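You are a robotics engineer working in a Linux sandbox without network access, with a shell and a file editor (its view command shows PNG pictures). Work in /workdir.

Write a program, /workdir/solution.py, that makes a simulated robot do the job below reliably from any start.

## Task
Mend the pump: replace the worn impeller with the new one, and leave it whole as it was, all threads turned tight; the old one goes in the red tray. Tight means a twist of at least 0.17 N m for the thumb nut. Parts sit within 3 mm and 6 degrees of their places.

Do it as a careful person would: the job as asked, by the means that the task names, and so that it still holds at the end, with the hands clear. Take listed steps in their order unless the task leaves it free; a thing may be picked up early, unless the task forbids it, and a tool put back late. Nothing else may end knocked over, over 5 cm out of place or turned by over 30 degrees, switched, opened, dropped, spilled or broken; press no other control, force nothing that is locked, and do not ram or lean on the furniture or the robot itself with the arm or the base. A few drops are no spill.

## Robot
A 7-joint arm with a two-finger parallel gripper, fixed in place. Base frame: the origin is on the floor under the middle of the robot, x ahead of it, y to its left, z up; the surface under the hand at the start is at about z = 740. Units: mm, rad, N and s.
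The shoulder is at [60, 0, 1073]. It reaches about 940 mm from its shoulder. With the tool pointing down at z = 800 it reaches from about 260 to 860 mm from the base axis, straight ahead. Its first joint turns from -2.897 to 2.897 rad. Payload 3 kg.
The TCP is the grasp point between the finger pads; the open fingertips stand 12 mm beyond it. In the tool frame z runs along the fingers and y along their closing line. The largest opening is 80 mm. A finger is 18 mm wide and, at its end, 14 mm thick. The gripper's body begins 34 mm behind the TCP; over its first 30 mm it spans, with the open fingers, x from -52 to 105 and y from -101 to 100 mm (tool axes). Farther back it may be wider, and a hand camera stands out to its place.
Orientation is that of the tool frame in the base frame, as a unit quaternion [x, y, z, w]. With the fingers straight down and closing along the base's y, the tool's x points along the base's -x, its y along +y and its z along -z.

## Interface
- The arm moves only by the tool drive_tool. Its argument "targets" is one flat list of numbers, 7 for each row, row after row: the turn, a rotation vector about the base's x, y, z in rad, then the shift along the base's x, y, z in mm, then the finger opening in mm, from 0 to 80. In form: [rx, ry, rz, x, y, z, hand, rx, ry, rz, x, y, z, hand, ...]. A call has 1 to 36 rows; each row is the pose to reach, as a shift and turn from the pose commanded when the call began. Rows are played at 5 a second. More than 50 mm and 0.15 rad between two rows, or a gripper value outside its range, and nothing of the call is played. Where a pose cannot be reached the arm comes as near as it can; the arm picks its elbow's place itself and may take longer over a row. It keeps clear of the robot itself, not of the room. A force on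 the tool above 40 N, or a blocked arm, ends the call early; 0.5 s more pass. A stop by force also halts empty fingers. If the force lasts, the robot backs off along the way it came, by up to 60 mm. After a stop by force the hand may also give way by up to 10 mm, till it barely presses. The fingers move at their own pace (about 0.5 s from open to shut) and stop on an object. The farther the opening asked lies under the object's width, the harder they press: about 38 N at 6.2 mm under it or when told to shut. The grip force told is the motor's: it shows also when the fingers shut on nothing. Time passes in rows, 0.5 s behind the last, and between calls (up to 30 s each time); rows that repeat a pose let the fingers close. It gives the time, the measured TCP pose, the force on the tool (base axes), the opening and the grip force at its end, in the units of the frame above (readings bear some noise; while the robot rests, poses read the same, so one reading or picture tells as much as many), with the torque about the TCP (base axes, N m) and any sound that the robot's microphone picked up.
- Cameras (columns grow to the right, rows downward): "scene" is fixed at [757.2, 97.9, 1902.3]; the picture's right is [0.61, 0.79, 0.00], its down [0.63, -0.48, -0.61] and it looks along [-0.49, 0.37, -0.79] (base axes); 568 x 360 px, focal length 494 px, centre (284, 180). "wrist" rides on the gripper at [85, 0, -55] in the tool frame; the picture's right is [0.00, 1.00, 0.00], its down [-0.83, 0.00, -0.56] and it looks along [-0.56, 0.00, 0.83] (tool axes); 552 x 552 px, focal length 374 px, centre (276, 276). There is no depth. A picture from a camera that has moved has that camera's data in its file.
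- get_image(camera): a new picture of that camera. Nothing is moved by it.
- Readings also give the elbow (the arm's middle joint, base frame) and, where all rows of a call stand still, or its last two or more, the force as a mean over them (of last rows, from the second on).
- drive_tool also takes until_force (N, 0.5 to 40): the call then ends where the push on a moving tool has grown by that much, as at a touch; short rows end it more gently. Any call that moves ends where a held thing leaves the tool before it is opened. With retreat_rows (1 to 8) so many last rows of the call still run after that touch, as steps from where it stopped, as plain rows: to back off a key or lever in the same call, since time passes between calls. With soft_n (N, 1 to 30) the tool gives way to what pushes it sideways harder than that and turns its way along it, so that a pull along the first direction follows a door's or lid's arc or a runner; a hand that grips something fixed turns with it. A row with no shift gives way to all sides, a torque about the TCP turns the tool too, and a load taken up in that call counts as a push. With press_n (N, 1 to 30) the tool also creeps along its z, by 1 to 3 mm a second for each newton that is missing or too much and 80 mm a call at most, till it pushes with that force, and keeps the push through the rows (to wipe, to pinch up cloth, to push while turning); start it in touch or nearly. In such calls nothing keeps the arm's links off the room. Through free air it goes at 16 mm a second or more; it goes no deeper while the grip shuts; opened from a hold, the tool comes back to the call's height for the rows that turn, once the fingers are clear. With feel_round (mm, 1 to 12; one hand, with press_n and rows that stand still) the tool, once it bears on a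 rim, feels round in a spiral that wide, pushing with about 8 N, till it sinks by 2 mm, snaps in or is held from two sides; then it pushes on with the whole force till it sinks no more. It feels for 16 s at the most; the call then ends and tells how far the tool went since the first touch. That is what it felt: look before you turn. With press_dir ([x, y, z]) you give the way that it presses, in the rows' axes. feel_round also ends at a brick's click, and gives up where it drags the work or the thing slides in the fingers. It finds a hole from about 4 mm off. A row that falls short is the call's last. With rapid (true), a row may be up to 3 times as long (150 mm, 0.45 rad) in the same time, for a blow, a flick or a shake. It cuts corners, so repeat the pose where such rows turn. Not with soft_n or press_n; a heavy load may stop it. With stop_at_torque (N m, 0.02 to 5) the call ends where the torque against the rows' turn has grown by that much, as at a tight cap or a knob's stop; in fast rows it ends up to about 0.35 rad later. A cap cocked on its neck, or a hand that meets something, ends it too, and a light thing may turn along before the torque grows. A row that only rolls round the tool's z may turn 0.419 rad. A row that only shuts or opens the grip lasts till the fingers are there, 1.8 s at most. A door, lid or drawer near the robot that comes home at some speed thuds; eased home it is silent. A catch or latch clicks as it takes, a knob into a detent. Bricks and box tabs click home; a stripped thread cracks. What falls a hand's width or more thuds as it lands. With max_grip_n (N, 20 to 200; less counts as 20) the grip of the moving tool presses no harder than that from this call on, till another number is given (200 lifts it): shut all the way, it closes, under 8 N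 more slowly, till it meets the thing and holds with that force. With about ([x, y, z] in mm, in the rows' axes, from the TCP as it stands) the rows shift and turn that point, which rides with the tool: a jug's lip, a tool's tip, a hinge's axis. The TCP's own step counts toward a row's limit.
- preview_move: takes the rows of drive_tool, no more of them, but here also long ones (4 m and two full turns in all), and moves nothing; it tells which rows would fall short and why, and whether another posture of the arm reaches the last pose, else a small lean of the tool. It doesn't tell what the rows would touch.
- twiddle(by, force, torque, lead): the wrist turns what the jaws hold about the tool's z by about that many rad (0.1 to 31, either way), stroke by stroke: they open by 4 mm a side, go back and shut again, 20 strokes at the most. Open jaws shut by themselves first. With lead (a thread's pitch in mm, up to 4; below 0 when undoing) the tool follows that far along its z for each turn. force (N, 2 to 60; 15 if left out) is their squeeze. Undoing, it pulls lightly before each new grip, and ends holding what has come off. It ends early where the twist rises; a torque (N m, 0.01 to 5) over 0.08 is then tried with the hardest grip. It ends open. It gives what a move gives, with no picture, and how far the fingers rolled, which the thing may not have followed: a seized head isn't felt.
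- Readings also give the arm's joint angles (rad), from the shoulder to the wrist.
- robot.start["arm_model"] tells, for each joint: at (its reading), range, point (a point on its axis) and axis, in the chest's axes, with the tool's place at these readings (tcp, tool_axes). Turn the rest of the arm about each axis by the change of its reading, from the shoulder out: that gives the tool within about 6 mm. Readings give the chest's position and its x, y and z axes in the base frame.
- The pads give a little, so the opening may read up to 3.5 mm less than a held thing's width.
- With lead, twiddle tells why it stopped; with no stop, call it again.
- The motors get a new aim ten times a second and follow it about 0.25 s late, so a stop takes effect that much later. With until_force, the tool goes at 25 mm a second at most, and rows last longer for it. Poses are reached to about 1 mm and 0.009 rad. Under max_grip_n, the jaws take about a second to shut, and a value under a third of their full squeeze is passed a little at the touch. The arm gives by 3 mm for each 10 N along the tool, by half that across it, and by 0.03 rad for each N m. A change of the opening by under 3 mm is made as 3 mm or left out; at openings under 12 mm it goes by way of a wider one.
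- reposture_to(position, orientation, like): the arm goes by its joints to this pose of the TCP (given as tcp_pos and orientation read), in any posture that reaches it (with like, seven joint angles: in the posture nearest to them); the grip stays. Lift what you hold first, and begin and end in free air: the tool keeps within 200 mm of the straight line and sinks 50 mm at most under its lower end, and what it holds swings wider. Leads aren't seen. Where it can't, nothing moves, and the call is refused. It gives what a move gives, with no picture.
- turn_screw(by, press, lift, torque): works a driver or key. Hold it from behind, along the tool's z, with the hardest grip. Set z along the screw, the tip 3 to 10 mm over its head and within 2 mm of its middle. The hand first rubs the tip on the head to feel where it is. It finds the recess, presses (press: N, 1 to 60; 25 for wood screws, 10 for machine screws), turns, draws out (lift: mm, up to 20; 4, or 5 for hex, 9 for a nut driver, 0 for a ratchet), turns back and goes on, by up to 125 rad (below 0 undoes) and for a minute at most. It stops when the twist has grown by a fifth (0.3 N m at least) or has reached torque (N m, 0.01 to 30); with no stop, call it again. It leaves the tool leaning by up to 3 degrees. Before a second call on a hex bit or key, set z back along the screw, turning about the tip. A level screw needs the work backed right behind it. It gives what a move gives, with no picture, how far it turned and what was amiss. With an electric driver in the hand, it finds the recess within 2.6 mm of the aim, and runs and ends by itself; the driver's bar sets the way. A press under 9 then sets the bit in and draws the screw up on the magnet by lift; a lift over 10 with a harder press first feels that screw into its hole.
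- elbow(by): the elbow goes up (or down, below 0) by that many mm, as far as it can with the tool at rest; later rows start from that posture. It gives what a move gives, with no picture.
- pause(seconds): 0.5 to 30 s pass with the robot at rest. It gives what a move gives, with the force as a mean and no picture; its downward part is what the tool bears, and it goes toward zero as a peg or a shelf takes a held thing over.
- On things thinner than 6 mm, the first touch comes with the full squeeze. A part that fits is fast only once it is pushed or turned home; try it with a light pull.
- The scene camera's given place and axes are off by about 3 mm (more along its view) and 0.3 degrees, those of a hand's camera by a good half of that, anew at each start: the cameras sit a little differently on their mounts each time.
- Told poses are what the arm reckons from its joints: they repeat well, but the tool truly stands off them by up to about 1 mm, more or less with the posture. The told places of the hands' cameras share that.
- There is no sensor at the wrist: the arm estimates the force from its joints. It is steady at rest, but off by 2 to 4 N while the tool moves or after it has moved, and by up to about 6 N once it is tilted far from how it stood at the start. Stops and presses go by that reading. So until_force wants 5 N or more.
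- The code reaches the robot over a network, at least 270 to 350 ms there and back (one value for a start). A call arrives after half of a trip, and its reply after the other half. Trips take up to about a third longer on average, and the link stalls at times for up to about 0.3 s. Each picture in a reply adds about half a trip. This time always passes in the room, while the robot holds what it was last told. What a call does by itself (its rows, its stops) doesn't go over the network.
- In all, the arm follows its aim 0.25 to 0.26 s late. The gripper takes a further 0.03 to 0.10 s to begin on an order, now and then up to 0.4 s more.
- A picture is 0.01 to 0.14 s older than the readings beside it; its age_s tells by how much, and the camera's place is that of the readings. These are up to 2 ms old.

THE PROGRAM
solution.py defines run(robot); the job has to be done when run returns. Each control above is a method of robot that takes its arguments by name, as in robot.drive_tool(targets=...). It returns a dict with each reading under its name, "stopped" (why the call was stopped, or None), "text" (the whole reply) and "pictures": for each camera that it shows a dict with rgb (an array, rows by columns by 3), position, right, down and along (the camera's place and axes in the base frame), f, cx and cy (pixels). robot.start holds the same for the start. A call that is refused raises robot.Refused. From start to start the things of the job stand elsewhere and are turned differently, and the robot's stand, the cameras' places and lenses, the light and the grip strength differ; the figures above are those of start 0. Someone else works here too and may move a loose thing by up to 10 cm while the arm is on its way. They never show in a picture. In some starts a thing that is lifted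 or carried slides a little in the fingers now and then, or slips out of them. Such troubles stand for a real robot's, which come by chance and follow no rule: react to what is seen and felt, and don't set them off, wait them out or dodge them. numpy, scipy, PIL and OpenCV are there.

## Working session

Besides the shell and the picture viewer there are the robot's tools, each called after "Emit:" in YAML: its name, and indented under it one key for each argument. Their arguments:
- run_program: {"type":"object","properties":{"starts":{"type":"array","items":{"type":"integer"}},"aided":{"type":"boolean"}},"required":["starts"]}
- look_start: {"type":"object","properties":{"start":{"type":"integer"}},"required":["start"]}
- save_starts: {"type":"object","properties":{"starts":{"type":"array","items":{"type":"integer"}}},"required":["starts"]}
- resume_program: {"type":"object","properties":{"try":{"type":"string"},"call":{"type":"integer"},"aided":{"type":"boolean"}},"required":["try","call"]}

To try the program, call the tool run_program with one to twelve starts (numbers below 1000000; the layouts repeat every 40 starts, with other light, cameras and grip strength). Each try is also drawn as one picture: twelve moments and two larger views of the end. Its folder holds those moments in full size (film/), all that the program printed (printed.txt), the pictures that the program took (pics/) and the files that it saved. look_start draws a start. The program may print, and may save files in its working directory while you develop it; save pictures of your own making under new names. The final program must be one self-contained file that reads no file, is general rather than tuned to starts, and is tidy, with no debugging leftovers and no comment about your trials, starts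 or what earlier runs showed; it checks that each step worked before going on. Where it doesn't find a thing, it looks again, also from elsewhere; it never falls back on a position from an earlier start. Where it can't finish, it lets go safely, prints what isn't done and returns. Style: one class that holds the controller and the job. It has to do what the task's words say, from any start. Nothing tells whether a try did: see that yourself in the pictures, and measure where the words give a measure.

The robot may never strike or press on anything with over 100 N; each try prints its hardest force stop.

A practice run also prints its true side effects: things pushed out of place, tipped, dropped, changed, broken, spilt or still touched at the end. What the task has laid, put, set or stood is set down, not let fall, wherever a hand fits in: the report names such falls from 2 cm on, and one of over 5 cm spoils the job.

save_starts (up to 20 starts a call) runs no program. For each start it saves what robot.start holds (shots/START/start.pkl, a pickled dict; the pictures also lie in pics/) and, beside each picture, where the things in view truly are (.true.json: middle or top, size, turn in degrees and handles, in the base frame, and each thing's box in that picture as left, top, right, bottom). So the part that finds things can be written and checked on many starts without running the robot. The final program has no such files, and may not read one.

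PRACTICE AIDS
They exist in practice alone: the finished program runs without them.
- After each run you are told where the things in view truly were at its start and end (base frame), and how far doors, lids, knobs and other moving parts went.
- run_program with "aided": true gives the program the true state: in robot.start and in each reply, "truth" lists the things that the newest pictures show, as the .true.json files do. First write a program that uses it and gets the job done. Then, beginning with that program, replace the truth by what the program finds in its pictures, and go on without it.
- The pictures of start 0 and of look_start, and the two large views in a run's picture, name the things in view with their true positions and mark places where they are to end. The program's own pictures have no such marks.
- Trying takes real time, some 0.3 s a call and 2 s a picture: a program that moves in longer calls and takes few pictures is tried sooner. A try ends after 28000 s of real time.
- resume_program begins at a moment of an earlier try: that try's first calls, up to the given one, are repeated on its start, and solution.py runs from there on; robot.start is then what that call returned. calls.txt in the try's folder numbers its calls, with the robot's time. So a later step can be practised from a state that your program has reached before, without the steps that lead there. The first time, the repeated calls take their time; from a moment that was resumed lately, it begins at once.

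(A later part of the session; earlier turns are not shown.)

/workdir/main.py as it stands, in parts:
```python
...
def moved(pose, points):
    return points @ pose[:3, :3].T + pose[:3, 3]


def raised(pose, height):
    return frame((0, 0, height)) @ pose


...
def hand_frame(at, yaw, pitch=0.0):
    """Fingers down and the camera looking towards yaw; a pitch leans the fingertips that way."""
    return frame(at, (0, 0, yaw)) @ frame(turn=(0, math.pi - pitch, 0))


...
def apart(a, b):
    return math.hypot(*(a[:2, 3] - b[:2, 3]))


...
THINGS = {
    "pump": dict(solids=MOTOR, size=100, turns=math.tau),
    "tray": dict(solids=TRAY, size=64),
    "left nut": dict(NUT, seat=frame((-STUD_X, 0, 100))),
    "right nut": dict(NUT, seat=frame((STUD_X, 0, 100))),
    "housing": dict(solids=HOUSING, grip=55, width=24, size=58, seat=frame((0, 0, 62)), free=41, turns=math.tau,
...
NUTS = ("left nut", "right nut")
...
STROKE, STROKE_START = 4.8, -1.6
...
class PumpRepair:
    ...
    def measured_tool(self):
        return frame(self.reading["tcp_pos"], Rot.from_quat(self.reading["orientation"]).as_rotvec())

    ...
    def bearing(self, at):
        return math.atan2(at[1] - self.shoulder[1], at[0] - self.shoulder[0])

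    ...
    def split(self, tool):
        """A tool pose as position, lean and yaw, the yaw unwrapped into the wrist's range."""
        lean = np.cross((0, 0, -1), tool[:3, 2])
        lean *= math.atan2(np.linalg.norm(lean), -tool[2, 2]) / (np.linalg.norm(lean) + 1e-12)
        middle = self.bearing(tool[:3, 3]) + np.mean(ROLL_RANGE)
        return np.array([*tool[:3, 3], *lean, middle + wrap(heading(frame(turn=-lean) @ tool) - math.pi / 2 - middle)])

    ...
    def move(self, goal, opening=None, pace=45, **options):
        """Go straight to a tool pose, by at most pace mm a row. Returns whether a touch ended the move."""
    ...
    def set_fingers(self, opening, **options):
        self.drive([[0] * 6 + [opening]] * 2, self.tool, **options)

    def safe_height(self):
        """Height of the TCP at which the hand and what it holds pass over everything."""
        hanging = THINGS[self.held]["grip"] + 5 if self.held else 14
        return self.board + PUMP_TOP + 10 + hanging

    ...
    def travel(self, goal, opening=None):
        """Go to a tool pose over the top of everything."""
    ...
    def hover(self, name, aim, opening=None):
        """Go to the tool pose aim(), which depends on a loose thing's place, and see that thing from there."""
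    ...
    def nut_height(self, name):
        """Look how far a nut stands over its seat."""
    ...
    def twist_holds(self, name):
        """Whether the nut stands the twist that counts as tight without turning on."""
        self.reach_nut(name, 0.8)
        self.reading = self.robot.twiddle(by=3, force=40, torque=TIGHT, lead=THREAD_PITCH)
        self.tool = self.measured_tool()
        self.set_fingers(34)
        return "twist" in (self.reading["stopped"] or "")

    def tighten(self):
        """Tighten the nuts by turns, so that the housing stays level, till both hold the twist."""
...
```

```bash
cd /workdir; awk '$1<720' runs/023_start24/log.txt | grep -v "max_grip_n': 2[05]}" | cut -c1-215 | sed 's/the force on the tool changed by as much as was as/TOUCH/'
```

```text
   0.0 STEP find_pump
   4.8 LOOK 1 [107.8, 518.0, 1078.7] w 80.0
   4.8    match pump 0.76  [ 92.2 608.1 748.6] err [ 1.2  0.1 -0.4] 0.0 0
  11.1 LOOK 2 [84.3, 458.2, 1079.1] w 80.0
  11.1    match pump 0.74  [ 92.14 608.07 748.53] err [ 1.14  0.07 -0.47] 0.1 0
  16.4 LOOK 3 [91.8, 607.7, 934.2] w 80.0
  21.9 LOOK 4 [92.2, 608.4, 933.1] w 80.0
  27.2 LOOK 5 [91.8, 608.1, 933.6] w 80.0
  27.2    mount [0.32 0.2  0.33] [-0.75 -0.95 -1.17] board 749.1262941634511 wood [ 0.05 -0.11]
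  27.2 STEP survey
  32.3 LOOK 6 [218.9, 430.9, 1078.2] w 80.0
  32.3    match new impeller 0.7  [258.49 583.5  748.67] err [ 0.49  0.5  -0.33] 178.3 0
  32.3    match new impeller 0.28 COLOUR [432.52 588.73 748.92] err [174.52   5.73  -0.08] -137.9 0
  36.3 LOOK 7 [84.3, 458.1, 1079.8] w 80.0
  40.2 LOOK 8 [-53.0, 445.9, 1079.3] w 80.0
  40.2 STEP draw_pump_near
  40.2 STEP remove_nut left nut
  44.5 LOOK 9 [50.1, 586.1, 899.1] w 36.3
  44.5    match pump 0.77  [ 92.22 608.75 749.35] err [1.22 0.75 0.35] 0.1 0
  44.5    match pump 0.78  [ 92.21 608.78 749.46] err [1.21 0.78 0.46] 0.1 0
  44.5    match left nut 0.78  [ 49.9  585.77 849.34] err [0.9  0.77 0.34] 0.0 0
  51.4    drive {'until_force': 10} [50.3, 586.1, 865.8] aim [ 49.96 585.71 866.4 ] F [2.0, -0.5, 1.6] Tz 0.1 w 33.3 0.0 q7 1.299  
  58.6    drive {'max_grip_n': 45} [49.6, 585.4, 866.2] aim [ 49.96 585.71 866.4 ] F [1.4, 0.0, -0.5] Tz 0.21 w 33.0 0.1 q7 1.311  
 122.6 LOOK 10 [49.7, 585.9, 909.2] w 41.0
 122.6    match pump 0.76  [ 92.98 608.85 749.22] err [1.98 0.85 0.22] 0.1 0
 122.6    match pump 0.76  [ 93.1  608.81 749.18] err [2.1  0.81 0.18] 0.1 0
 122.6    match left nut 0.78  [ 50.32 586.15 854.8 ] err [ 1.32  0.15 -0.2 ] 62.0 0
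 126.3    drive {'until_force': 10} [50.4, 586.4, 867.9] aim [ 50.27 586.15 868.3 ] F [1.1, 1.0, 0.9] Tz 0.04 w 41.0 0.1 q7 0.714  
 127.8    drive {'max_grip_n': 45} [50.3, 586.3, 868.0] aim [ 50.27 586.15 868.3 ] F [1.0, 0.9, 0.7] Tz 0.04 w 23.7 44.5 q7 0.714  
 129.3    drive {'until_force': 7} [50.1, 586.1, 874.1] aim [ 50.27 586.15 874.3 ] F [1.3, 0.5, -0.9] Tz 0.02 w 23.7 43.9 q7 0.721  
 131.9 LOOK 11 [50.3, 586.2, 880.8] w 23.7
 131.9    grasp left nut 0.77 [ 0.48  0.07 13.37] tilt 0.01 err [0.87 0.89 0.43] 62.9 0
 139.2 LOOK 12 [-87.3, 600.3, 785.0] w 23.7
 139.2    grasp left nut 0.76 [ 0.42 -0.37 13.37] tilt 0.004 err [ 0.07  1.   -0.37] 62.6 1
 143.7    drive {'until_force': 5} [-88.4, 599.1, 762.3] aim [-88.32 599.79 756.5 ] F [1.1, 0.8, 1.7] Tz 0.13 w 23.7 43.7 q7 -0.08 stopped in row 9: the force on the tool changed by 
 147.8 LOOK 13 [-88.9, 599.6, 802.3] w 36.6
 147.8    match left nut 0.74  [-87.7  598.82 748.89] err [ 0.3   0.82 -0.11] 63.2 0
 147.8 STEP remove_nut right nut
 153.5 LOOK 14 [135.3, 630.9, 899.2] w 36.6
 153.5    match pump 0.8  [ 92.21 608.28 749.21] err [1.21 0.28 0.21] 0.1 0
 153.5    match pump 0.81  [ 92.14 608.27 749.28] err [1.14 0.27 0.28] 0.2 0
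 153.5    match right nut 0.73  [134.67 630.7  849.21] err [0.67 0.7  0.21] 0.1 0
 160.7    drive {'until_force': 10} [134.6, 630.6, 866.4] aim [134.8 630.7 866.2] F [0.5, 0.3, 1.1] Tz 0.21 w 33.8 0.1 q7 1.278  
 167.9    drive {'max_grip_n': 45} [135.0, 630.6, 866.0] aim [134.8 630.7 866.2] F [2.7, -0.6, -0.2] Tz -0.02 w 32.8 0.0 q7 1.276  
 232.6 LOOK 15 [134.8, 630.5, 908.9] w 40.8
 232.6    match pump 0.78  [ 92.01 608.25 749.25] err [0.01 0.25 0.25] 0.1 0
 232.6    match pump 0.77  [ 92.05 608.2  749.23] err [0.05 0.2  0.23] 0.2 0
 232.6    match right nut 0.85  [134.57 630.84 855.31] err [0.57 0.84 0.31] 73.2 0
 236.3    drive {'until_force': 10} [134.4, 631.6, 868.9] aim [134.6  630.85 868.81] F [0.1, 1.2, -0.9] Tz 0.17 w 40.8 0.0 q7 0.571  
 237.8    drive {'max_grip_n': 45} [134.4, 631.3, 869.1] aim [134.6  630.85 868.81] F [1.5, 0.5, -0.2] Tz 0.14 w 23.7 44.4 q7 0.571  
 239.3    drive {'until_force': 7} [134.3, 631.2, 874.4] aim [134.6  630.85 874.81] F [0.9, 0.5, -1.4] Tz 0.07 w 23.7 44.1 q7 0.576  
 241.8 LOOK 16 [134.3, 631.0, 881.4] w 23.7
 241.8    grasp right nut 0.78 [-0.62  0.13 14.16] tilt 0.006 err [0.69 0.38 0.24] 72.0 0
 248.8 LOOK 17 [-78.5, 670.3, 785.2] w 23.7
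 248.8    grasp right nut 0.79 [-0.32 -0.22 14.31] tilt 0.008 err [ 0.65  0.63 -0.11] 71.4 1
 253.4    drive {'until_force': 5} [-79.2, 671.7, 763.4] aim [-79.15 671.11 757.43] F [1.0, 1.0, 0.8] Tz 0.18 w 23.7 43.9 q7 0.183 stopped in row 10: the force on the tool changed b 
 257.6 LOOK 18 [-79.3, 671.4, 802.9] w 36.6
 257.6    match right nut 0.77  [-78.96 671.35 749.05] err [0.04 0.35 0.05] 71.9 0
 257.6 STEP lay_aside housing
 263.1 LOOK 19 [92.0, 607.9, 906.4] w 39.7
 263.1    match pump 0.77  [ 91.87 608.36 749.11] err [-0.13  0.36  0.11] 0.2 0
 263.1    match pump 0.7  [ 91.81 608.39 749.11] err [-0.19  0.39  0.11] 0.2 0
 263.1    match housing 0.7  [ 92.07 608.24 811.16] err [0.7  0.64 0.16] 0.2 0
 266.9    drive {'until_force': 10} [92.8, 608.2, 866.1] aim [ 92.14 608.04 866.15] F [0.7, 1.9, 1.0] Tz 0.12 w 39.7 0.0 q7 -0.656  
 268.3    drive {'max_grip_n': 45} [92.5, 608.2, 866.3] aim [ 92.14 608.04 866.15] F [0.2, 1.5, 1.1] Tz 0.13 w 23.4 43.9 q7 -0.656  
 269.8    drive {'until_force': 7} [92.2, 608.2, 871.9] aim [ 92.14 608.04 872.15] F [0.1, 0.6, 0.1] Tz 0.01 w 23.4 44.3 q7 -0.653  
 273.1 LOOK 20 [92.0, 608.5, 912.4] w 23.4
 273.1    grasp housing 0.64 [-0.48 -0.59 54.55] tilt 0.008 err [-0.09  0.37  0.85] 0.4 0
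 280.0 LOOK 21 [244.9, 726.1, 825.7] w 23.4
 280.0    grasp housing 0.63 [-0.7  -0.22 54.46] tilt 0.005 err [ 0.33 -0.06  1.24] 0.2 0
 284.6    drive {'until_force': 5} [245.4, 725.4, 804.6] aim [245.06 725.47 797.59] F [1.7, 0.9, 1.6] Tz 0.08 w 23.4 43.9 q7 -0.091 stopped in row 9: the force on the tool changed by 
 288.7 LOOK 22 [245.7, 725.2, 844.1] w 36.3
 288.7    match housing 0.76  [245.62 725.8  749.56] err [0.71 0.46 0.56] 0.5 0
 288.7 STEP discard_worn
 295.0 LOOK 23 [91.7, 608.1, 884.3] w 30.2
 295.0    match pump 0.78  [ 92.34 608.45 749.16] err [0.34 0.45 0.16] 0.2 0
 295.0    match pump 0.83  [ 92.41 608.49 749.08] err [0.41 0.49 0.08] 0.2 0
 295.0    match worn impeller 0.69  [ 92.31 608.37 817.78] err [0.31 0.37 0.78] 0.2 0
 298.7    drive {'until_force': 10} [91.8, 608.2, 844.7] aim [ 92.25 608.29 844.78] F [0.5, 1.0, 0.4] Tz 0.21 w 30.2 0.1 q7 0.051  
 300.2    drive {'max_grip_n': 45} [91.8, 608.1, 844.8] aim [ 92.25 608.29 844.78] F [0.5, 1.1, 0.5] Tz 0.22 w 13.0 43.8 q7 0.051  
 301.6    drive {'until_force': 7} [92.4, 608.1, 850.8] aim [ 92.25 608.29 850.78] F [-0.1, 1.1, -0.4] Tz 0.06 w 13.0 43.7 q7 0.056  
 304.7 LOOK 24 [91.8, 608.6, 866.8] w 13.0
 304.7    grasp worn impeller 0.55 [-1.2  -0.28 28.36] tilt 0.014 err [ 0.46  1.71 -0.55] 0.3 0
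 310.1 LOOK 25 [396.5, 625.8, 911.6] w 13.0
 310.1    grasp worn impeller 0.63 [-1.42  0.09 28.32] tilt 0.025 err [ 0.87  1.31 -0.71] 0.5 1
 313.6 LOOK 26 [395.2, 625.2, 803.4] w 13.0
 313.6    grasp worn impeller 0.6 [-0.75  0.08 28.36] tilt 0.014 err [0.61 1.66 0.07] -0.5 1
 318.3    drive {'until_force': 5} [394.0, 626.7, 780.9] aim [394.66 625.71 775.44] F [1.0, 1.6, -0.5] Tz 0.2 w 13.0 44.4 q7 -0.269 stopped in row 10: the force on the tool changed b 
 322.6 LOOK 27 [394.2, 626.0, 820.7] w 25.9
 322.6    match worn impeller 0.71  [394.85 627.21 752.56] err [ 0.85  0.21 -0.44] -0.5 0
 322.6 STEP put_on new impeller
 328.4 LOOK 28 [258.2, 583.7, 896.0] w 29.9
 328.4    match new impeller 0.78  [258.25 583.64 748.71] err [ 0.25  0.64 -0.29] -179.1 0
 331.8 LOOK 29 [258.4, 582.9, 807.7] w 29.9
 331.8    match new impeller 0.71  [258.13 583.41 748.69] err [ 0.13  0.41 -0.31] -178.9 0
 331.8    match new impeller 0.71  [258.16 583.63 748.53] err [ 0.16  0.63 -0.47] -178.6 0
 335.4    drive {'until_force': 10} [257.8, 584.1, 774.8] aim [258.17 583.62 775.53] F [2.2, 0.9, -1.1] Tz 0.19 w 29.9 0.0 q7 -0.82  
 336.9    drive {'max_grip_n': 45} [257.7, 583.9, 774.9] aim [258.17 583.62 775.53] F [1.9, 0.8, -1.0] Tz 0.16 w 12.3 44.0 q7 -0.822  
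 339.6 LOOK 30 [257.8, 584.0, 789.8] w 12.3
 339.6    grasp new impeller 0.58 [ 0.37 -0.41 26.2 ] tilt 0.027 err [ 0.36  0.85 -0.4 ] -177.9 0
 347.1 LOOK 31 [93.2, 607.5, 868.7] w 12.3
 347.1    grasp new impeller 0.64 [ 1.19 -0.31 26.46] tilt 0.013 err [-0.36  0.68  0.21] -177.2 2
 347.1    match pump 0.89  [ 92.51 608.42 749.25] err [0.51 0.42 0.25] 0.2 0
 351.6    drive {'until_force': 12} [91.4, 608.3, 843.2] aim [ 92.11 607.84 839.73] F [-0.3, -1.4, 9.9] Tz 0.18 w 12.3 43.7 q7 -1.724  
 356.6 LOOK 32 [91.9, 608.2, 879.5] w 26.2
 356.6    match pump 0.86  [ 92.2  608.31 749.18] err [0.2  0.31 0.18] 0.2 0
 356.6    match new impeller 0.71  [ 92.26 608.49 816.94] err [ 0.26  0.49 -0.06] 92.6 0
 356.6 STEP put_on housing
 363.9 LOOK 33 [245.5, 725.5, 924.4] w 40.3
 363.9    match housing 0.76  [245.81 725.62 749.49] err [0.91 0.27 0.49] 0.5 0
 367.3 LOOK 34 [246.2, 725.6, 837.2] w 40.3
 367.3    match housing 0.76  [245.61 725.58 749.38] err [0.7  0.24 0.38] 0.5 0
 367.3    match housing 0.75  [245.72 725.64 749.33] err [0.81 0.3  0.33] 0.5 0
 371.2    drive {'until_force': 10} [245.6, 725.5, 804.2] aim [245.61 725.57 804.33] F [1.9, 1.1, 0.5] Tz -0.01 w 40.3 0.1 q7 -0.101  
 372.7    drive {'max_grip_n': 45} [245.5, 725.5, 804.4] aim [245.61 725.57 804.33] F [2.1, 1.0, 0.7] Tz 0.03 w 23.4 44.3 q7 -0.091  
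 375.3 LOOK 35 [245.6, 725.6, 818.6] w 23.4
 375.3    grasp housing 0.64 [ 0.02  0.   54.91] tilt 0.009 err [0.93 0.28 0.69] 0.5 0
 382.5 LOOK 36 [92.2, 608.8, 914.1] w 23.4
 382.5    grasp housing 0.63 [ 0.56 -0.43 54.65] tilt 0.011 err [0.58 0.46 1.45] 0.1 1
 382.5    match pump 0.83  [ 92.17 608.4  749.1 ] err [0.17 0.4  0.1 ] 0.3 0
 388.6    drive {'until_force': 12} [91.6, 608.5, 866.5] aim [ 91.65 608.42 861.75] F [1.0, -2.6, 9.4] Tz 0.23 w 23.4 44.4 q7 -0.66  
 393.2 LOOK 37 [91.6, 607.6, 901.7] w 36.3
 393.2    match pump 0.67  [ 92.13 608.51 749.05] err [0.13 0.51 0.05] 0.3 0
 393.2    match housing 0.69  [ 92.32 608.32 811.1 ] err [1.13 0.82 0.1 ] -0.3 0
 393.2 STEP start_nut left nut
 398.1 LOOK 38 [-87.8, 599.8, 883.1] w 41.3
 398.1    match left nut 0.74  [-87.57 598.63 748.89] err [ 0.43  0.63 -0.11] 63.2 0
 401.4 LOOK 39 [-87.6, 598.3, 794.2] w 41.3
 401.4    match left nut 0.72  [-87.71 599.08 748.85] err [ 0.29  1.08 -0.15] 63.2 0
 401.4    match left nut 0.71  [-87.58 598.37 749.46] err [0.42 0.37 0.46] 63.3 0
 405.0    drive {'until_force': 10} [-87.7, 598.5, 763.3] aim [-87.55 598.32 762.96] F [1.4, 0.4, 0.3] Tz 0.22 w 41.3 0.0 q7 0.014  
 406.6    drive {'max_grip_n': 45} [-87.6, 598.3, 763.3] aim [-87.55 598.32 762.96] F [1.3, 0.2, 0.5] Tz 0.25 w 23.7 44.0 q7 0.007  
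 409.2 LOOK 40 [-87.0, 597.9, 777.5] w 23.7
 409.2    grasp left nut 0.79 [-0.59 -0.26 14.51] tilt 0.004 err [ 0.13  1.51 -0.01] 64.4 0
 417.8 LOOK 41 [50.5, 585.9, 884.8] w 23.7
 417.8    grasp left nut 0.79 [ 0.14 -0.2  14.65] tilt 0.005 err [-0.41  0.06  0.15] 64.0 0
 417.8    match pump 0.74  [ 92.31 608.49 749.27] err [0.31 0.49 0.27] 0.2 0
 422.1    drive {'until_force': 6} [49.1, 585.2, 869.3] aim [ 49.98 585.78 866.16] F [-0.2, -2.9, 1.7] Tz 0.1 w 23.7 43.9 q7 -1.82 stopped in row 6: the force on the tool changed by 
 426.7 LOOK 42 [49.6, 586.0, 909.0] w 36.6
 426.7    match pump 0.77  [ 92.57 608.42 749.34] err [0.57 0.42 0.34] 0.3 0
 426.7    match left nut 0.83  [ 50.27 585.83 855.12] err [1.27 0.83 0.12] -97.7 0
 432.6    drive {'until_force': 10} [50.5, 586.4, 866.8] aim [ 50.28 585.92 866.38] F [1.4, 0.9, 0.9] Tz 0.18 w 33.6 0.0 q7 -3.098  
 485.7 LOOK 43 [50.4, 586.2, 899.4] w 35.8
 485.7    match pump 0.77  [ 92.83 608.66 749.22] err [0.83 0.66 0.22] 0.6 0
 485.7    match pump 0.77  [ 92.84 608.72 749.18] err [0.84 0.72 0.18] 0.6 0
 485.7    match left nut 0.8  [ 50.64 585.68 850.42] err [0.64 0.68 0.42] 74.6 0
 485.7 STEP start_nut right nut
 490.8 LOOK 44 [-79.5, 671.0, 883.3] w 40.8
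 490.8    match right nut 0.73  [-78.66 671.12 749.06] err [0.34 0.12 0.06] 71.9 0
 494.4 LOOK 45 [-78.0, 671.3, 794.2] w 40.8
 494.4    match right nut 0.78  [-78.74 671.46 749.01] err [0.26 0.46 0.01] 71.8 0
 494.4    match right nut 0.73  [-78.74 671.   749.4 ] err [0.26 0.   0.4 ] 71.8 0
 497.9    drive {'until_force': 10} [-79.2, 670.8, 761.9] aim [-78.74 671.1  762.9 ] F [0.7, 0.7, 0.7] Tz 0.21 w 40.8 0.0 q7 0.194  
 499.4    drive {'max_grip_n': 45} [-79.2, 670.8, 762.2] aim [-78.74 671.1  762.9 ] F [0.7, 0.5, 0.8] Tz 0.21 w 23.8 43.8 q7 0.194  
 502.1 LOOK 46 [-78.6, 670.6, 777.5] w 23.8
 502.1    grasp right nut 0.75 [-1.03 -0.25 12.98] tilt 0.011 err [0.78 0.61 0.53] 71.7 0
 510.9 LOOK 47 [136.1, 632.4, 883.2] w 23.8
 510.9    grasp right nut 0.76 [-0.21 -0.36 13.71] tilt 0.003 err [-0.23  0.56 -0.51] 70.7 0
 510.9    match pump 0.78  [ 93.07 608.22 749.04] err [1.07 0.22 0.04] 0.6 0
 518.9    drive {'until_force': 6} [134.8, 630.8, 868.1] aim [134.77 631.46 864.95] F [1.7, 0.6, 0.6] Tz 0.12 w 23.8 44.3 q7 0.538 stopped in row 6: the force on the tool changed by 
 523.1 LOOK 48 [134.9, 631.7, 907.5] w 37.0
 523.1    match pump 0.76  [ 92.61 608.17 749.15] err [0.61 0.17 0.15] 0.6 0
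 523.1    match right nut 0.88  [134.79 631.42 855.16] err [-0.21  0.42  0.16] 70.5 0
 533.9    drive {'until_force': 10} [134.4, 631.6, 866.6] aim [134.64 631.62 866.1 ] F [2.1, -0.4, 0.4] Tz 0.13 w 33.9 0.2 q7 -3.081  
 593.5 LOOK 49 [134.4, 631.5, 899.5] w 35.8
 593.5    match pump 0.8  [ 92.68 608.53 749.18] err [0.68 0.53 0.18] -0.3 0
 593.5    match pump 0.81  [ 92.72 608.55 749.27] err [0.72 0.55 0.27] -0.3 0
 593.5    match right nut 0.73  [134.72 631.93 849.51] err [ 0.72  0.93 -0.49] 172.7 0
 593.5 STEP tighten
 597.1 LOOK 50 [50.1, 586.1, 899.2] w 35.8
 597.1    match pump 0.77  [ 92.62 608.68 749.05] err [0.62 0.68 0.05] -0.3 0
 597.1    match pump 0.77  [ 92.63 608.69 749.06] err [0.63 0.69 0.06] -0.3 0
 597.1    match left nut 0.79  [ 50.33 585.8  850.06] err [0.33 0.8  0.06] 74.7 0
 605.1    drive {'until_force': 10} [50.4, 585.9, 865.8] aim [ 50.35 585.83 866.04] F [0.7, 1.1, -0.3] Tz 0.13 w 35.8 0.1 q7 -3.101  
 612.7    drive {'max_grip_n': 32} [50.9, 585.8, 866.0] aim [ 50.35 585.83 866.04] F [0.5, 1.0, -0.2] Tz 0.07 w 32.6 0.1 q7 -3.098  
 620.3 LOOK 51 [134.9, 631.7, 899.7] w 35.7
 620.3    match pump 0.8  [ 92.84 608.5  749.11] err [0.84 0.5  0.11] -0.2 0
 620.3    match pump 0.81  [ 92.83 608.48 749.14] err [0.83 0.48 0.14] -0.2 0
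 620.3    match right nut 0.74  [134.82 631.82 849.37] err [ 0.82  0.82 -0.63] 172.8 0
 628.0    drive {'until_force': 10} [134.5, 632.3, 866.0] aim [134.82 631.85 866.12] F [1.4, 0.9, 1.0] Tz 0.12 w 35.7 0.1 q7 -3.1  
 635.5    drive {'max_grip_n': 32} [134.7, 632.0, 866.1] aim [134.82 631.85 866.12] F [2.5, 0.3, 0.0] Tz 0.09 w 33.8 0.0 q7 -3.101  
 643.0 LOOK 52 [50.7, 585.4, 898.5] w 36.6
 643.0    match pump 0.77  [ 92.65 608.72 749.27] err [0.65 0.72 0.27] -0.1 0
 643.0    match pump 0.78  [ 92.63 608.72 749.28] err [0.63 0.72 0.28] -0.1 0
 643.0    match left nut 0.76  [ 50.54 585.72 849.47] err [ 0.54  0.72 -0.53] -13.1 0
 650.9    drive {'until_force': 10} [50.4, 586.5, 866.5] aim [ 50.66 585.79 866.35] F [1.0, -0.1, -0.5] Tz 0.22 w 33.8 0.1 q7 -3.089  
 658.2    drive {'max_grip_n': 32} [50.6, 586.5, 866.1] aim [ 50.66 585.79 866.35] F [0.3, 0.5, 0.3] Tz 0.03 w 32.6 0.1 q7 -3.094  
 665.8 LOOK 53 [134.6, 632.8, 899.6] w 35.7
 665.8    match pump 0.79  [ 92.81 608.56 749.13] err [0.81 0.56 0.13] -0.2 0
 665.8    match pump 0.8  [ 92.84 608.53 749.16] err [0.84 0.53 0.16] -0.2 0
 665.8    match right nut 0.74  [134.83 632.03 848.68] err [ 0.83  1.03 -0.32] 84.9 0
 673.6    drive {'until_force': 10} [134.7, 631.8, 865.7] aim [134.85 632.09 866.09] F [2.2, 1.0, 1.4] Tz 0.12 w 35.7 0.1 q7 -3.1  
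 681.2    drive {'max_grip_n': 32} [134.6, 631.6, 866.0] aim [134.85 632.09 866.09] F [1.6, 0.3, 1.1] Tz 0.08 w 32.5 0.1 q7 -3.103  
 688.6 LOOK 54 [50.7, 586.2, 898.9] w 36.5
 688.6    match pump 0.77  [ 93.05 608.77 748.98] err [ 1.05  0.77 -0.02] -0.3 0
 688.6    match pump 0.77  [ 93.06 608.79 749.03] err [1.06 0.79 0.03] -0.3 0
 688.6    match left nut 0.76  [ 50.78 585.9  848.52] err [ 0.78  0.9  -0.48] -105.3 0
 692.9    drive {'until_force': 10} [50.7, 585.8, 865.7] aim [ 50.78 585.93 866.  ] F [2.5, 1.4, 1.5] Tz 0.06 w 33.4 0.0 q7 -0.848  
 692.9    twiddle {'by': 3, 'force': 40, 'torque': 0.25, 'lead': 1.0} the twist at the wrist rose to the torque asked for [-0.26, 0.01, 0.25] 0.1, 1073.0] chest axes: [[1.0, 0.0, 0.0], [0.0, 1.0, 0.0], [0.0, 0.0, 1.
 706.7    twist left nut False
 706.7 RECOVER None
 713.2 LOOK 55 [50.9, 585.9, 899.4] w 35.7
 713.2    match pump 0.77  [ 93.13 609.32 749.14] err [1.13 1.32 0.14] -0.4 0
 713.2    match pump 0.77  [ 93.12 609.31 749.17] err [1.12 1.31 0.17] -0.4 0
 713.2    match left nut 0.76  [ 50.82 586.44 848.62] err [ 0.82  1.44 -0.38] -86.4 0
```

```bash
cd /workdir && for r in 023_start24 023_start18; do echo $r; awk '$1>560' runs/$r/log.txt | grep -E "match (left|right) nut|twiddle|max_grip_n': 32" | awk '{ if ($2=="match") printf "%s:%s z%s yaw %s | ", int($1),substr($3,1,1),$0~/\]/ ? gensub(/.* ([0-9.]+) *\] err.*/,"\\1",1) : "", $(NF-1); else if ($2=="twiddle") printf "TW %s\n", gensub(/.*1.0} (.*\]) 0.*/,"\\1",1); else printf "S "}' | cut -c1-420; done; grep -E "STEP|drive" runs/023_start18/log.txt | head -14 | cut -c1-200; grep -A3 -B3 twiddle runs/023_start24/calls.txt | head -20
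```

```text
023_start24
593:r z849.51 yaw 172.7 | 597:l z850.06 yaw 74.7 | S 620:r z849.37 yaw 172.8 | S 643:l z849.47 yaw -13.1 | S 665:r z848.68 yaw 84.9 | S 688:l z848.52 yaw -105.3 | TW the twist at the wrist rose to the torque asked for [-0.26, 0.01, 0.25]
713:l z848.62 yaw -86.4 | S 736:r z848.75 yaw 91.4 | S 758:l z848.56 yaw -84.8 | S 781:r z848.64 yaw 92.1 | S 804:l z848.4 yaw -84.1 | TW the twist at the wrist rose to the torque asked for [-0.17, 0.18, 0.14]
827:l z848.6 yaw -81.0 | S 850:r z848.5 yaw 92.7 | S 873:l z848.63 yaw -81.4 | S 896:r z848.56 yaw 93.3 | S 919:l z848.62 yaw -81.0 | TW the twist at the wrist rose to the torque asked for [-0.25, 0.17, 0.13]
943:l z848.73 yaw -87.2 | S 966:r z848.75 yaw 93.5 | S 989:l z848.56 yaw -86.7 | S 1012:r z848.6 yaw 93.1 | S 1035:l z848.64 yaw -86.2 | TW the twist at the wrist rose to the torque asked for [-0.28, 0.22, 0.1]
1059:l z848.61 yaw -86.1 | S 1082:r z848.62 yaw 93.9 | S 1105:l z848.54 yaw -86.5 | S 1128:r z848.66 yaw 93.4 | S 1152:l z848.47 yaw -86.0 | TW the twist at the wrist rose to the torque asked for [-0.46, 0.33, 0.2]
1176:l z848.6 yaw -84.9 | S 1199:r z848.46 yaw 93.9 | S 1222:l z848.68 yaw -85.1 | S 1245:r z848.45 yaw 93.6 | S 1268:l z848.63 yaw -84.5 | TW the twist at the wrist rose to the torque asked for [-0.26, -0.07, 0.1]
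023_start18
618:r z849.26 yaw -90.8 | 641:r z848.55 yaw 179.3 | 644:l z848.86 yaw 174.3 | S 666:r z849. yaw 179.9 | S 688:l z848.14 yaw 82.7 | S 710:r z848.39 yaw 80.7 | S 732:l z848.17 yaw 83.7 | TW  736.1    twiddle {'by': 3, 'force': 40, 'torque': 0.25, 'lead': 1.0} the twist at the wrist rose to the torque asked for [0.14, -0.11, -0.01] , 0.0, 1072.9] chest axes: [[1.0, 0.0, 0.0], [0.0, 1.0, 0.0], [0.0, 0.0, 1.0]] fingers ro
755:l z848.29 yaw 83.7 | S 777:r z848.51 yaw 86.7 | S 799:l z848.05 yaw 83.6 | S 821:r z848.27 yaw 86.5 | S 843:l z848.28 yaw 83.9 | TW the twist at the wrist rose to the torque asked for [-0.05, 0.18, -0.04]
868:l z848.17 yaw 83.9 | S 891:r z848.22 yaw 86.8 | S 913:l z848.09 yaw 84.8 | S 935:r z848.16 yaw 87.7 | S 957:l z848.26 yaw 84.7 | TW  961.5    twiddle {'by': 3, 'force': 40, 'torque': 0.25, 'lead': 1.0} the twist at the wrist rose to the torque asked for [-0.01, -0.03, 0.16] , 0.0, 1072.9] chest axes: [[1.0, 0.0, 0.0], [0.0, 1.0, 0.0], [0.0, 0.0, 1.0]] fingers rolled: 0.0 strokes: 2 stopped: the twist at the wrist
980:l z848.17 yaw 84.7 | S 1003:r z848.15 yaw 87.5 | S 1025:l z848.22 yaw 84.4 | S 1047:r z848.08 yaw 88.3 | S 1069:l z848.23 yaw 85.3 | TW the twist at the wrist rose to the torque asked for [0.17, 0.14, 0.04]
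1094:l z848.26 yaw 85.4 | S 1116:r z848.26 yaw 88.2 | S 1138:l z848.32 yaw 85.2 | S 1161:r z848.34 yaw 89.1 | S 1183:l z848.05 yaw 86.1 | TW the twist at the wrist rose to the torque asked for [0.24, 0.03, 0.06]
1206:l z848.02 yaw 86.1 | S 1228:r z848.11 yaw 89.0 | S 1250:l z848. yaw 85.7 | S 1273:r z848.39 yaw 89.6 | S 1295:l z848.23 yaw 86.6 | TW 1299.4    twiddle {'by': 3, 'force': 40, 'torque': 0.25, 'lead': 1.0} None [0.17, -0.01, 0.04] , 0.035] elbow: [343.9, 18.9, 1232.0] chest position: [-0.2, 0.0, 1072.9] chest axes: [[1.0, 0.0, 0.0], [0.0, 1.0, 0.0], [0.0, 0.0, 1.0]] fingers rolled: 3.002 strokes: 3
   0.0 STEP find_pump
  24.5 STEP survey
  38.4 STEP draw_pump_near
  47.1    drive {'until_force': 10} [839.4, -47.9, 863.1] aim [839.7  -48.11 863.79] F [1.5, -1.2, 1.8] Tz -0.14 w 39.9 0.0 q7 -0.672  
  48.5    drive {'max_grip_n': 200} [839.6, -49.1, 863.2] aim [839.7  -48.11 863.79] F [2.9, -3.6, 1.6] Tz 0.0 w 23.2 41.2 q7 -0.672  
  57.5 STEP remove_nut left nut
  67.7    drive {'until_force': 10} [789.1, -6.7, 865.3] aim [788.86  -6.94 865.21] F [-0.2, -0.9, -0.2] Tz 0.04 w 33.4 0.0 q7 1.454  
  74.7    drive {'max_grip_n': 45} [789.3, -6.6, 865.3] aim [788.86  -6.94 865.21] F [-0.1, -0.6, -0.5] Tz 0.05 w 32.7 0.1 q7 1.461  
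  82.1    drive {'max_grip_n': 25} [788.8, -6.8, 865.0] aim [788.86  -6.94 865.21] F [0.5, 0.1, -0.5] Tz -0.11 w 32.7 0.0 q7 1.456  
  89.5    drive {'max_grip_n': 25} [788.8, -6.8, 865.0] aim [788.86  -6.94 865.21] F [0.3, 0.5, 0.2] Tz 0.0 w 32.7 0.1 q7 1.45  
  96.9    drive {'max_grip_n': 25} [788.8, -6.8, 864.8] aim [788.86  -6.94 865.21] F [-0.3, -0.9, 1.2] Tz 0.12 w 32.7 0.0 q7 1.454  
 104.3    drive {'max_grip_n': 25} [789.5, -6.5, 865.1] aim [788.86  -6.94 865.21] F [0.2, -0.8, -0.1] Tz -0.22 w 32.7 0.0 q7 1.457  
 111.8    drive {'max_grip_n': 25} [789.6, -6.1, 865.1] aim [788.86  -6.94 865.21] F [-0.5, -0.4, -0.2] Tz -0.06 w 32.7 0.0 q7 1.464  
 119.2    drive {'max_grip_n': 25} [788.7, -6.9, 865.5] aim [788.86  -6.94 865.21] F [-0.6, -0.9, 0.0] Tz -0.05 w 32.7 0.0 q7 1.454  
297 689.0 s get_image
298 690.9 s drive_tool
299 692.9 s drive_tool
300 705.3 s twiddle
301 706.7 s drive_tool
302 708.0 s pause
303 709.6 s drive_tool
--
335 804.5 s get_image
336 806.4 s drive_tool
337 808.4 s drive_tool
338 819.9 s twiddle
339 821.2 s drive_tool
340 822.5 s pause
341 824.0 s drive_tool
--
373 920.1 s get_image
374 922.0 s drive_tool
375 924.1 s drive_tool
376 935.8 s twiddle
```

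```bash
cd /workdir && cat > ed.py <<'EOF'
class Ed:
    def __init__(s,p): s.p=p; s.s=open(p).read()
    def __call__(s,a,b):
        assert s.s.count(a)==1,(a,s.s.count(a)); s.s=s.s.replace(a,b)
    def between(s,a,b,new):
        assert s.s.count(a)==1,(a,s.s.count(a)); i=s.s.index(a); j=s.s.index(b,i+1); s.s=s.s[:i]+new+s.s[j:]
    def save(s): open(s.p,'w').write(s.s)
EOF
python - <<'EOF'
from ed import Ed
r=Ed('main.py')
r('''        self.tool = self.measured_tool()
        self.set_fingers(34)
        return "twist" in (self.reading["stopped"] or "")
''','''        self.tool = self.measured_tool()
        holds = "twist" in (self.reading["stopped"] or "")
        self.set_fingers(34)
        return holds
''')
r.between('    def tighten(self):','    # ---- the job','''    def tighten(self):
        """Tighten the nuts by turns, so that the housing stays level, till the fingers slip on both."""
        for name in NUTS[::-1] * 3:
            self.turn_nut(name, -STROKE, [38])
        for name in NUTS:
            if self.nut_height(name) > 1.5 or not any(self.twist_holds(name) for _ in range(3)):
                raise RuntimeError(f"the {name} isn't tight")

''')
r('''        self.reach_nut(name, STROKE_START + (STROKE if angle < 0 else 0))
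''','''        self.reach_nut(name, STROKE_START + (STROKE if angle < 0 else 0))
''')
r('''        self.travel(raised(hand, self.safe_height() - at[2]), 34)
''','''        self.hover("pump", lambda: raised(self.hand_at_nut(name, roll), 33), 34)
''')
r('''    def reach_nut(self, name, roll):
        """Put the open fingers round a nut, the hand turned by roll from its bearing."""
        at = moved(self.loose["pump"], THINGS[name]["seat"][:3, 3] + (0, 0, 17))
        hand = hand_frame(at, self.bearing(at) + roll)
''','''    def hand_at_nut(self, name, roll):
        """Tool pose with the fingers round a nut, the hand turned by roll from its bearing."""
        at = moved(self.loose["pump"], THINGS[name]["seat"][:3, 3] + (0, 0, 17))
        return hand_frame(at, self.bearing(at) + roll)

    def reach_nut(self, name, roll):
''')
r('''        if self.move(hand, pace=5, until_force=10):
            raise RuntimeError(f"the fingers met something over the {name}")

    def turn_nut''','''        if self.move(self.hand_at_nut(name, roll), pace=5, until_force=10):
            raise RuntimeError(f"the fingers met something over the {name}")

    def turn_nut''')
r('''            roll = self.split(tool)[6] - self.bearing(tool[:3, 3])
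''','''            yaw = self.split(tool)[6]
            roll = yaw - self.bearing(tool[:3, 3])
            if apart(tool, self.tool) < 15:
                cost += 2 * abs(yaw - self.split(self.tool)[6])
''')
r.save()
EOF
cat main.py devtail.py > solution.py
```

```text
(no output)
```

Emit:
run_program:
  starts: [0,3,7,8,10,13,14,15,22,39]
  aided: true

```text
start 0: the program ran to its end; ended at 737 s after 351 calls; force stops 0; side effects: none; picture: runs/024_start0/film.png
truly, at the start (base frame, mm): pump motor middle [71.0, 683.0, 806.0], turned 26.0 degrees; pump seal middle [71.0, 683.0, 808.0], turned 26.0 degrees; new impeller middle [268.0, 648.0, 761.0], turned -20.0 degrees; pump housing middle [76.0, 672.0, 839.0], turned 26.0 degrees; thumb nut middle [28.0, 662.0, 856.0], turned 26.0 degrees; thumb nut middle [114.0, 704.0, 856.0], turned 26.0 degrees; red tray top [431.0, 646.0, 753.0], turned -90.0 degrees
truly, at the end (base frame, mm): pump motor middle [72.0, 680.0, 806.0], turned 25.0 degrees; pump seal middle [72.0, 680.0, 808.0], turned 25.0 degrees; pump housing middle [77.0, 669.0, 839.0], turned 25.0 degrees; thumb nut middle [29.0, 660.0, 856.0], turned -27.0 degrees; thumb nut middle [116.0, 700.0, 856.0], turned 127.0 degrees; worn impeller middle [433.0, 647.0, 765.0], turned 18.0 degrees; red tray top [431.0, 646.0, 753.0], turned -90.0 degrees; drain pump board middle [162.0, 708.0, 744.0], turned 0.0 degrees
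407 s: stopped in row 3: the held thing left the tool; the commanded pose is now the measured one
The pump is mended.

start 3: the program ran to its end; ended at 814 s after 378 calls; force stops 0; side effects: none; picture: runs/024_start3/film.png
truly, at the start (base frame, mm): pump motor middle [39.0, 791.0, 806.0], turned 13.0 degrees; new impeller middle [34.0, 660.0, 761.0], turned 123.0 degrees; pump housing middle [42.0, 779.0, 839.0], turned 13.0 degrees; thumb nut middle [-7.0, 781.0, 856.0], turned 13.0 degrees; thumb nut middle [86.0, 801.0, 856.0], turned 13.0 degrees; red tray top [325.0, 724.0, 753.0], turned -91.0 degrees
truly, at the end (base frame, mm): pump motor middle [39.0, 779.0, 806.0], turned 10.0 degrees; pump seal middle [39.0, 779.0, 808.0], turned 10.0 degrees; pump housing middle [41.0, 768.0, 839.0], turned 10.0 degrees; thumb nut middle [-8.0, 771.0, 856.0], turned 115.0 degrees; thumb nut middle [87.0, 788.0, 856.0], turned 102.0 degrees; worn impeller middle [325.0, 726.0, 765.0], turned 28.0 degrees; red tray top [325.0, 724.0, 753.0], turned -91.0 degrees; drain pump board middle [55.0, 787.0, 744.0], turned -1.0 degrees; tray middle [325.0, 724.0, 760.0], turned -1.0 degrees
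The pump is mended.

start 7: the program ran to its end; ended at 827 s after 375 calls; force stops 0; side effects: none; picture: runs/024_start7/film.png
truly, at the start (base frame, mm): pump motor middle [535.0, 579.0, 806.0], turned -65.0 degrees; pump seal middle [535.0, 579.0, 808.0], turned -65.0 degrees; new impeller middle [478.0, 461.0, 761.0], turned -72.0 degrees; pump housing middle [524.0, 574.0, 839.0], turned -65.0 degrees; thumb nut middle [515.0, 622.0, 856.0], turned -65.0 degrees; thumb nut middle [556.0, 536.0, 856.0], turned -65.0 degrees; red tray top [742.0, 327.0, 753.0], turned 82.0 degrees
truly, at the end (base frame, mm): pump motor middle [537.0, 573.0, 806.0], turned -68.0 degrees; pump seal middle [537.0, 573.0, 808.0], turned -68.0 degrees; pump housing middle [549.0, 578.0, 839.0], turned 112.0 degrees; thumb nut middle [519.0, 617.0, 856.0], turned 110.0 degrees; thumb nut middle [555.0, 528.0, 856.0], turned 12.0 degrees; worn impeller middle [744.0, 328.0, 765.0], turned 8.0 degrees; red tray top [742.0, 327.0, 753.0], turned 82.0 degrees; drain pump board middle [584.0, 535.0, 744.0], turned -43.0 degrees
380 s: stopped in row 3: the held thing left the tool; the commanded pose is now the measured one
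460 s: the left nut caught on its way down
The pump is mended.

start 8: the program ran to its end; ended at 647 s after 313 calls; force stops 0; side effects: none; picture: runs/024_start8/film.png
truly, at the start (base frame, mm): pump motor middle [73.0, 626.0, 806.0], turned -6.0 degrees; pump seal middle [73.0, 626.0, 808.0], turned -6.0 degrees; new impeller middle [203.0, 563.0, 761.0], turned -175.0 degrees; pump housing middle [72.0, 614.0, 839.0], turned -6.0 degrees; thumb nut middle [25.0, 631.0, 856.0], turned -6.0 degrees; thumb nut middle [121.0, 621.0, 856.0], turned -6.0 degrees; red tray top [371.0, 540.0, 753.0], turned 133.0 degrees; tray middle [371.0, 540.0, 760.0], turned -137.0 degrees; drain pump board middle [182.0, 693.0, 744.0], turned -4.0 degrees
truly, at the end (base frame, mm): pump motor middle [102.0, 586.0, 806.0], turned -23.0 degrees; pump seal middle [103.0, 586.0, 808.0], turned -23.0 degrees; pump housing middle [97.0, 575.0, 839.0], turned -23.0 degrees; thumb nut middle [58.0, 605.0, 856.0], turned 27.0 degrees; thumb nut middle [146.0, 567.0, 858.0], turned 173.0 degrees; worn impeller middle [370.0, 542.0, 765.0], turned 75.0 degrees; red tray top [371.0, 540.0, 753.0], turned 133.0 degrees; drain pump board middle [182.0, 693.0, 744.0], turned -4.0 degrees; tray middle [371.0, 540.0, 760.0], turned -137.0 degrees
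606 s: the right nut doesn't show on its stud
634 s: stopped in row 3: the held thing left the tool; the commanded pose is now the measured one
637 s: the hand has no way to the right nut
640 s: the hand has no way to the right nut
643 s: the hand has no way to the right nut
646 s: the hand has no way to the right nut
Not done: screw on the right nut; tighten the nuts; put the pump back

start 10: the program ran to its end; ended at 776 s after 339 calls; force stops 0; side effects: none; picture: runs/024_start10/film.png
truly, at the start (base frame, mm): pump motor middle [207.0, 699.0, 806.0], turned -5.0 degrees; pump seal middle [207.0, 699.0, 808.0], turned -5.0 degrees; new impeller middle [321.0, 760.0, 761.0], turned 2.0 degrees; pump housing middle [206.0, 687.0, 839.0], turned -5.0 degrees; thumb nut middle [159.0, 703.0, 856.0], turned -5.0 degrees; thumb nut middle [254.0, 695.0, 856.0], turned -5.0 degrees; red tray top [432.0, 754.0, 753.0], turned -88.0 degrees
truly, at the end (base frame, mm): pump motor middle [206.0, 698.0, 806.0], turned -5.0 degrees; pump seal middle [206.0, 698.0, 808.0], turned -5.0 degrees; pump housing middle [205.0, 686.0, 839.0], turned -5.0 degrees; thumb nut middle [158.0, 702.0, 856.0], turned -35.0 degrees; thumb nut middle [254.0, 694.0, 856.0], turned 63.0 degrees; worn impeller middle [426.0, 744.0, 765.0], turned 44.0 degrees; red tray top [432.0, 755.0, 753.0], turned -88.0 degrees; drain pump board middle [159.0, 803.0, 744.0], turned 2.0 degrees
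The pump is mended.

start 13: the program ran to its end; ended at 387 s after 206 calls; force stops 0; side effects: dp housing is still touched; picture: runs/024_start13/film.png
truly, at the start (base frame, mm): pump motor middle [827.0, 1.0, 806.0], turned -135.0 degrees; new impeller middle [816.0, -167.0, 761.0], turned 110.0 degrees; pump housing middle [819.0, 10.0, 839.0], turned -135.0 degrees; thumb nut middle [861.0, 35.0, 856.0], turned -135.0 degrees; thumb nut middle [793.0, -33.0, 856.0], turned -135.0 degrees; red tray top [721.0, -252.0, 753.0], turned 85.0 degrees
truly, at the end (base frame, mm): pump motor middle [815.0, 0.0, 806.0], turned -135.0 degrees; pump seal middle [814.0, 0.0, 808.0], turned -135.0 degrees; new impeller middle [816.0, -167.0, 761.0], turned 110.0 degrees; pump housing middle [752.0, 216.0, 791.0], turned -81.0 degrees; thumb nut middle [719.0, 154.0, 756.0], turned -80.0 degrees; thumb nut middle [783.0, 189.0, 756.0], turned -89.0 degrees; worn impeller middle [815.0, 0.0, 829.0], turned -135.0 degrees; red tray top [721.0, -252.0, 753.0], turned 85.0 degrees; drain pump board middle [868.0, -87.0, 744.0], turned -90.0 degrees
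293 s: the housing didn't touch down at the height of its place
301 s: the housing didn't touch down at the height of its place
310 s: the housing didn't touch down at the height of its place
318 s: the housing didn't touch down at the height of its place
327 s: the housing didn't touch down at the height of its place
338 s: the housing didn't touch down at the height of its place
344 s: the housing didn't touch down at the height of its place
352 s: the housing didn't touch down at the height of its place
361 s: the housing didn't touch down at the height of its place
370 s: the housing didn't touch down at the height of its place
378 s: the housing didn't touch down at the height of its place
386 s: the housing didn't touch down at the height of its place
Not done: take off the housing; put the worn impeller in the tray; fit the new impeller; fit the housing; screw on the left nut; screw on the right nut; tighten the nuts; put the pump back

start 14: the program ran to its end; ended at 839 s after 370 calls; force stops 0; side effects: none; picture: runs/024_start14/film.png
truly, at the start (base frame, mm): pump motor middle [535.0, 602.0, 806.0], turned 7.0 degrees; pump seal middle [535.0, 602.0, 808.0], turned 7.0 degrees; new impeller middle [451.0, 444.0, 761.0], turned 141.0 degrees; pump housing middle [537.0, 589.0, 839.0], turned 7.0 degrees; thumb nut middle [488.0, 596.0, 856.0], turned 7.0 degrees; thumb nut middle [583.0, 607.0, 856.0], turned 7.0 degrees; red tray top [616.0, 371.0, 753.0], turned -64.0 degrees
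truly, at the end (base frame, mm): pump motor middle [532.0, 596.0, 806.0], turned 5.0 degrees; pump seal middle [532.0, 596.0, 808.0], turned 5.0 degrees; pump housing middle [533.0, 584.0, 839.0], turned 5.0 degrees; thumb nut middle [484.0, 592.0, 856.0], turned -59.0 degrees; thumb nut middle [580.0, 600.0, 856.0], turned 23.0 degrees; worn impeller middle [617.0, 373.0, 765.0], turned 44.0 degrees; red tray top [616.0, 371.0, 753.0], turned -64.0 degrees; drain pump board middle [477.0, 565.0, 744.0], turned -44.0 degrees; tray middle [616.0, 371.0, 760.0], turned 26.0 degrees
The pump is mended.

start 15: the program ran to its end; ended at 789 s after 368 calls; force stops 0; side effects: none; picture: runs/024_start15/film.png
truly, at the start (base frame, mm): pump motor middle [98.0, 793.0, 806.0], turned 3.0 degrees; new impeller middle [379.0, 676.0, 761.0], turned -162.0 degrees; pump housing middle [99.0, 781.0, 839.0], turned 3.0 degrees; thumb nut middle [50.0, 790.0, 856.0], turned 3.0 degrees; thumb nut middle [146.0, 796.0, 856.0], turned 3.0 degrees; red tray top [188.0, 605.0, 753.0], turned 37.0 degrees
truly, at the end (base frame, mm): pump motor middle [100.0, 786.0, 806.0], turned 3.0 degrees; pump seal middle [100.0, 787.0, 808.0], turned 3.0 degrees; pump housing middle [101.0, 775.0, 839.0], turned 3.0 degrees; thumb nut middle [52.0, 784.0, 856.0], turned -24.0 degrees; thumb nut middle [147.0, 789.0, 856.0], turned 50.0 degrees; worn impeller middle [189.0, 607.0, 765.0], turned 19.0 degrees; red tray top [188.0, 605.0, 753.0], turned 37.0 degrees; tray middle [188.0, 605.0, 760.0], turned 127.0 degrees; drain pump board middle [195.0, 745.0, 744.0], turned -3.0 degrees
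The pump is mended.

start 22: the program crashed; ended at 782 s after 360 calls; force stops 0; side effects: none; picture: runs/024_start22/film.png
truly, at the start (base frame, mm): pump motor middle [162.0, 694.0, 806.0], turned 27.0 degrees; pump seal middle [162.0, 694.0, 808.0], turned 27.0 degrees; new impeller middle [330.0, 705.0, 761.0], turned 109.0 degrees; pump housing middle [167.0, 683.0, 839.0], turned 27.0 degrees; thumb nut middle [119.0, 672.0, 856.0], turned 27.0 degrees; thumb nut middle [205.0, 716.0, 856.0], turned 27.0 degrees; red tray top [461.0, 748.0, 753.0], turned -87.0 degrees
truly, at the end (base frame, mm): pump motor middle [160.0, 698.0, 806.0], turned 22.0 degrees; pump seal middle [160.0, 698.0, 808.0], turned 22.0 degrees; pump housing middle [165.0, 687.0, 839.0], turned 22.0 degrees; thumb nut middle [115.0, 680.0, 856.0], turned -7.0 degrees; drain pump board middle [189.0, 796.0, 744.0], turned 3.0 degrees; tray middle [462.0, 748.0, 760.0], turned 3.0 degrees; drain pump leaflet middle [170.0, 1127.0, 873.0], turned 0.0 degrees
385 s: stopped in row 3: the held thing left the tool; the commanded pose is now the measured one
748 s: the left nut doesn't show on its stud
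Traceback (most recent call last):
  File "solution.py", line 1041, in run
    spy = Spy(robot); spy.job = Dev(spy); spy.job.run()
                                          ~~~~~~~~~~~^^
  File "solution.py", line 982, in run
    while steps and self.attempt(*steps[0][1:]):
                    ~~~~~~~~~~~~^^^^^^^^^^^^^^^
  File "solution.py", line 1027, in attempt
    s.log('STEP', step.__name__, *a); return super().attempt(step, *a)
                                             ~~~~~~~~~~~~~~~^^^^^^^^^^
  File "solution.py", line 964, in attempt
    step(*arguments)
    ~~~~^^^^^^^^^^^^
  File "solution.py", line 887, in tighten
    self.turn_nut(name, -STROKE, [38])
    ~~~~~~~~~~~~~^^^^^^^^^^^^^^^^^^^^^
  File "solution.py", line 855, in turn_nut
    self.fitted[name] = raised(THINGS[name]["seat"], np.clip(self.height_of(name) + lead, 0, THREAD_LENGTH))
                                                             ~~~~~~~~~~~~~~^^^^^^
  File "solution.py", line 524, in height_of
    return self.fitted[name][2, 3] - THINGS[name]["seat"][2, 3]
           ~~~~~~~~~~~^^^^^^
KeyError: 'left nut'

start 39: the program ran to its end; ended at 742 s after 331 calls; force stops 0; side effects: none; picture: runs/024_start39/film.png
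truly, at the start (base frame, mm): pump motor middle [209.0, 739.0, 806.0], turned 32.0 degrees; pump seal middle [209.0, 739.0, 808.0], turned 32.0 degrees; new impeller middle [280.0, 576.0, 761.0], turned 71.0 degrees; pump housing middle [216.0, 729.0, 839.0], turned 32.0 degrees; thumb nut middle [169.0, 714.0, 856.0], turned 32.0 degrees; thumb nut middle [250.0, 765.0, 856.0], turned 32.0 degrees; red tray top [387.0, 552.0, 753.0], turned 126.0 degrees; drain pump board middle [197.0, 693.0, 744.0], turned 2.0 degrees
truly, at the end (base frame, mm): pump motor middle [211.0, 737.0, 806.0], turned 32.0 degrees; pump seal middle [211.0, 737.0, 808.0], turned 32.0 degrees; pump housing middle [217.0, 726.0, 839.0], turned 31.0 degrees; thumb nut middle [170.0, 711.0, 856.0], turned -134.0 degrees; thumb nut middle [252.0, 762.0, 856.0], turned 92.0 degrees; worn impeller middle [387.0, 555.0, 765.0], turned 54.0 degrees; red tray top [387.0, 552.0, 753.0], turned 126.0 degrees; drain pump board middle [197.0, 693.0, 744.0], turned 2.0 degrees; tray middle [387.0, 552.0, 760.0], turned -144.0 degrees
The pump is mended.
```

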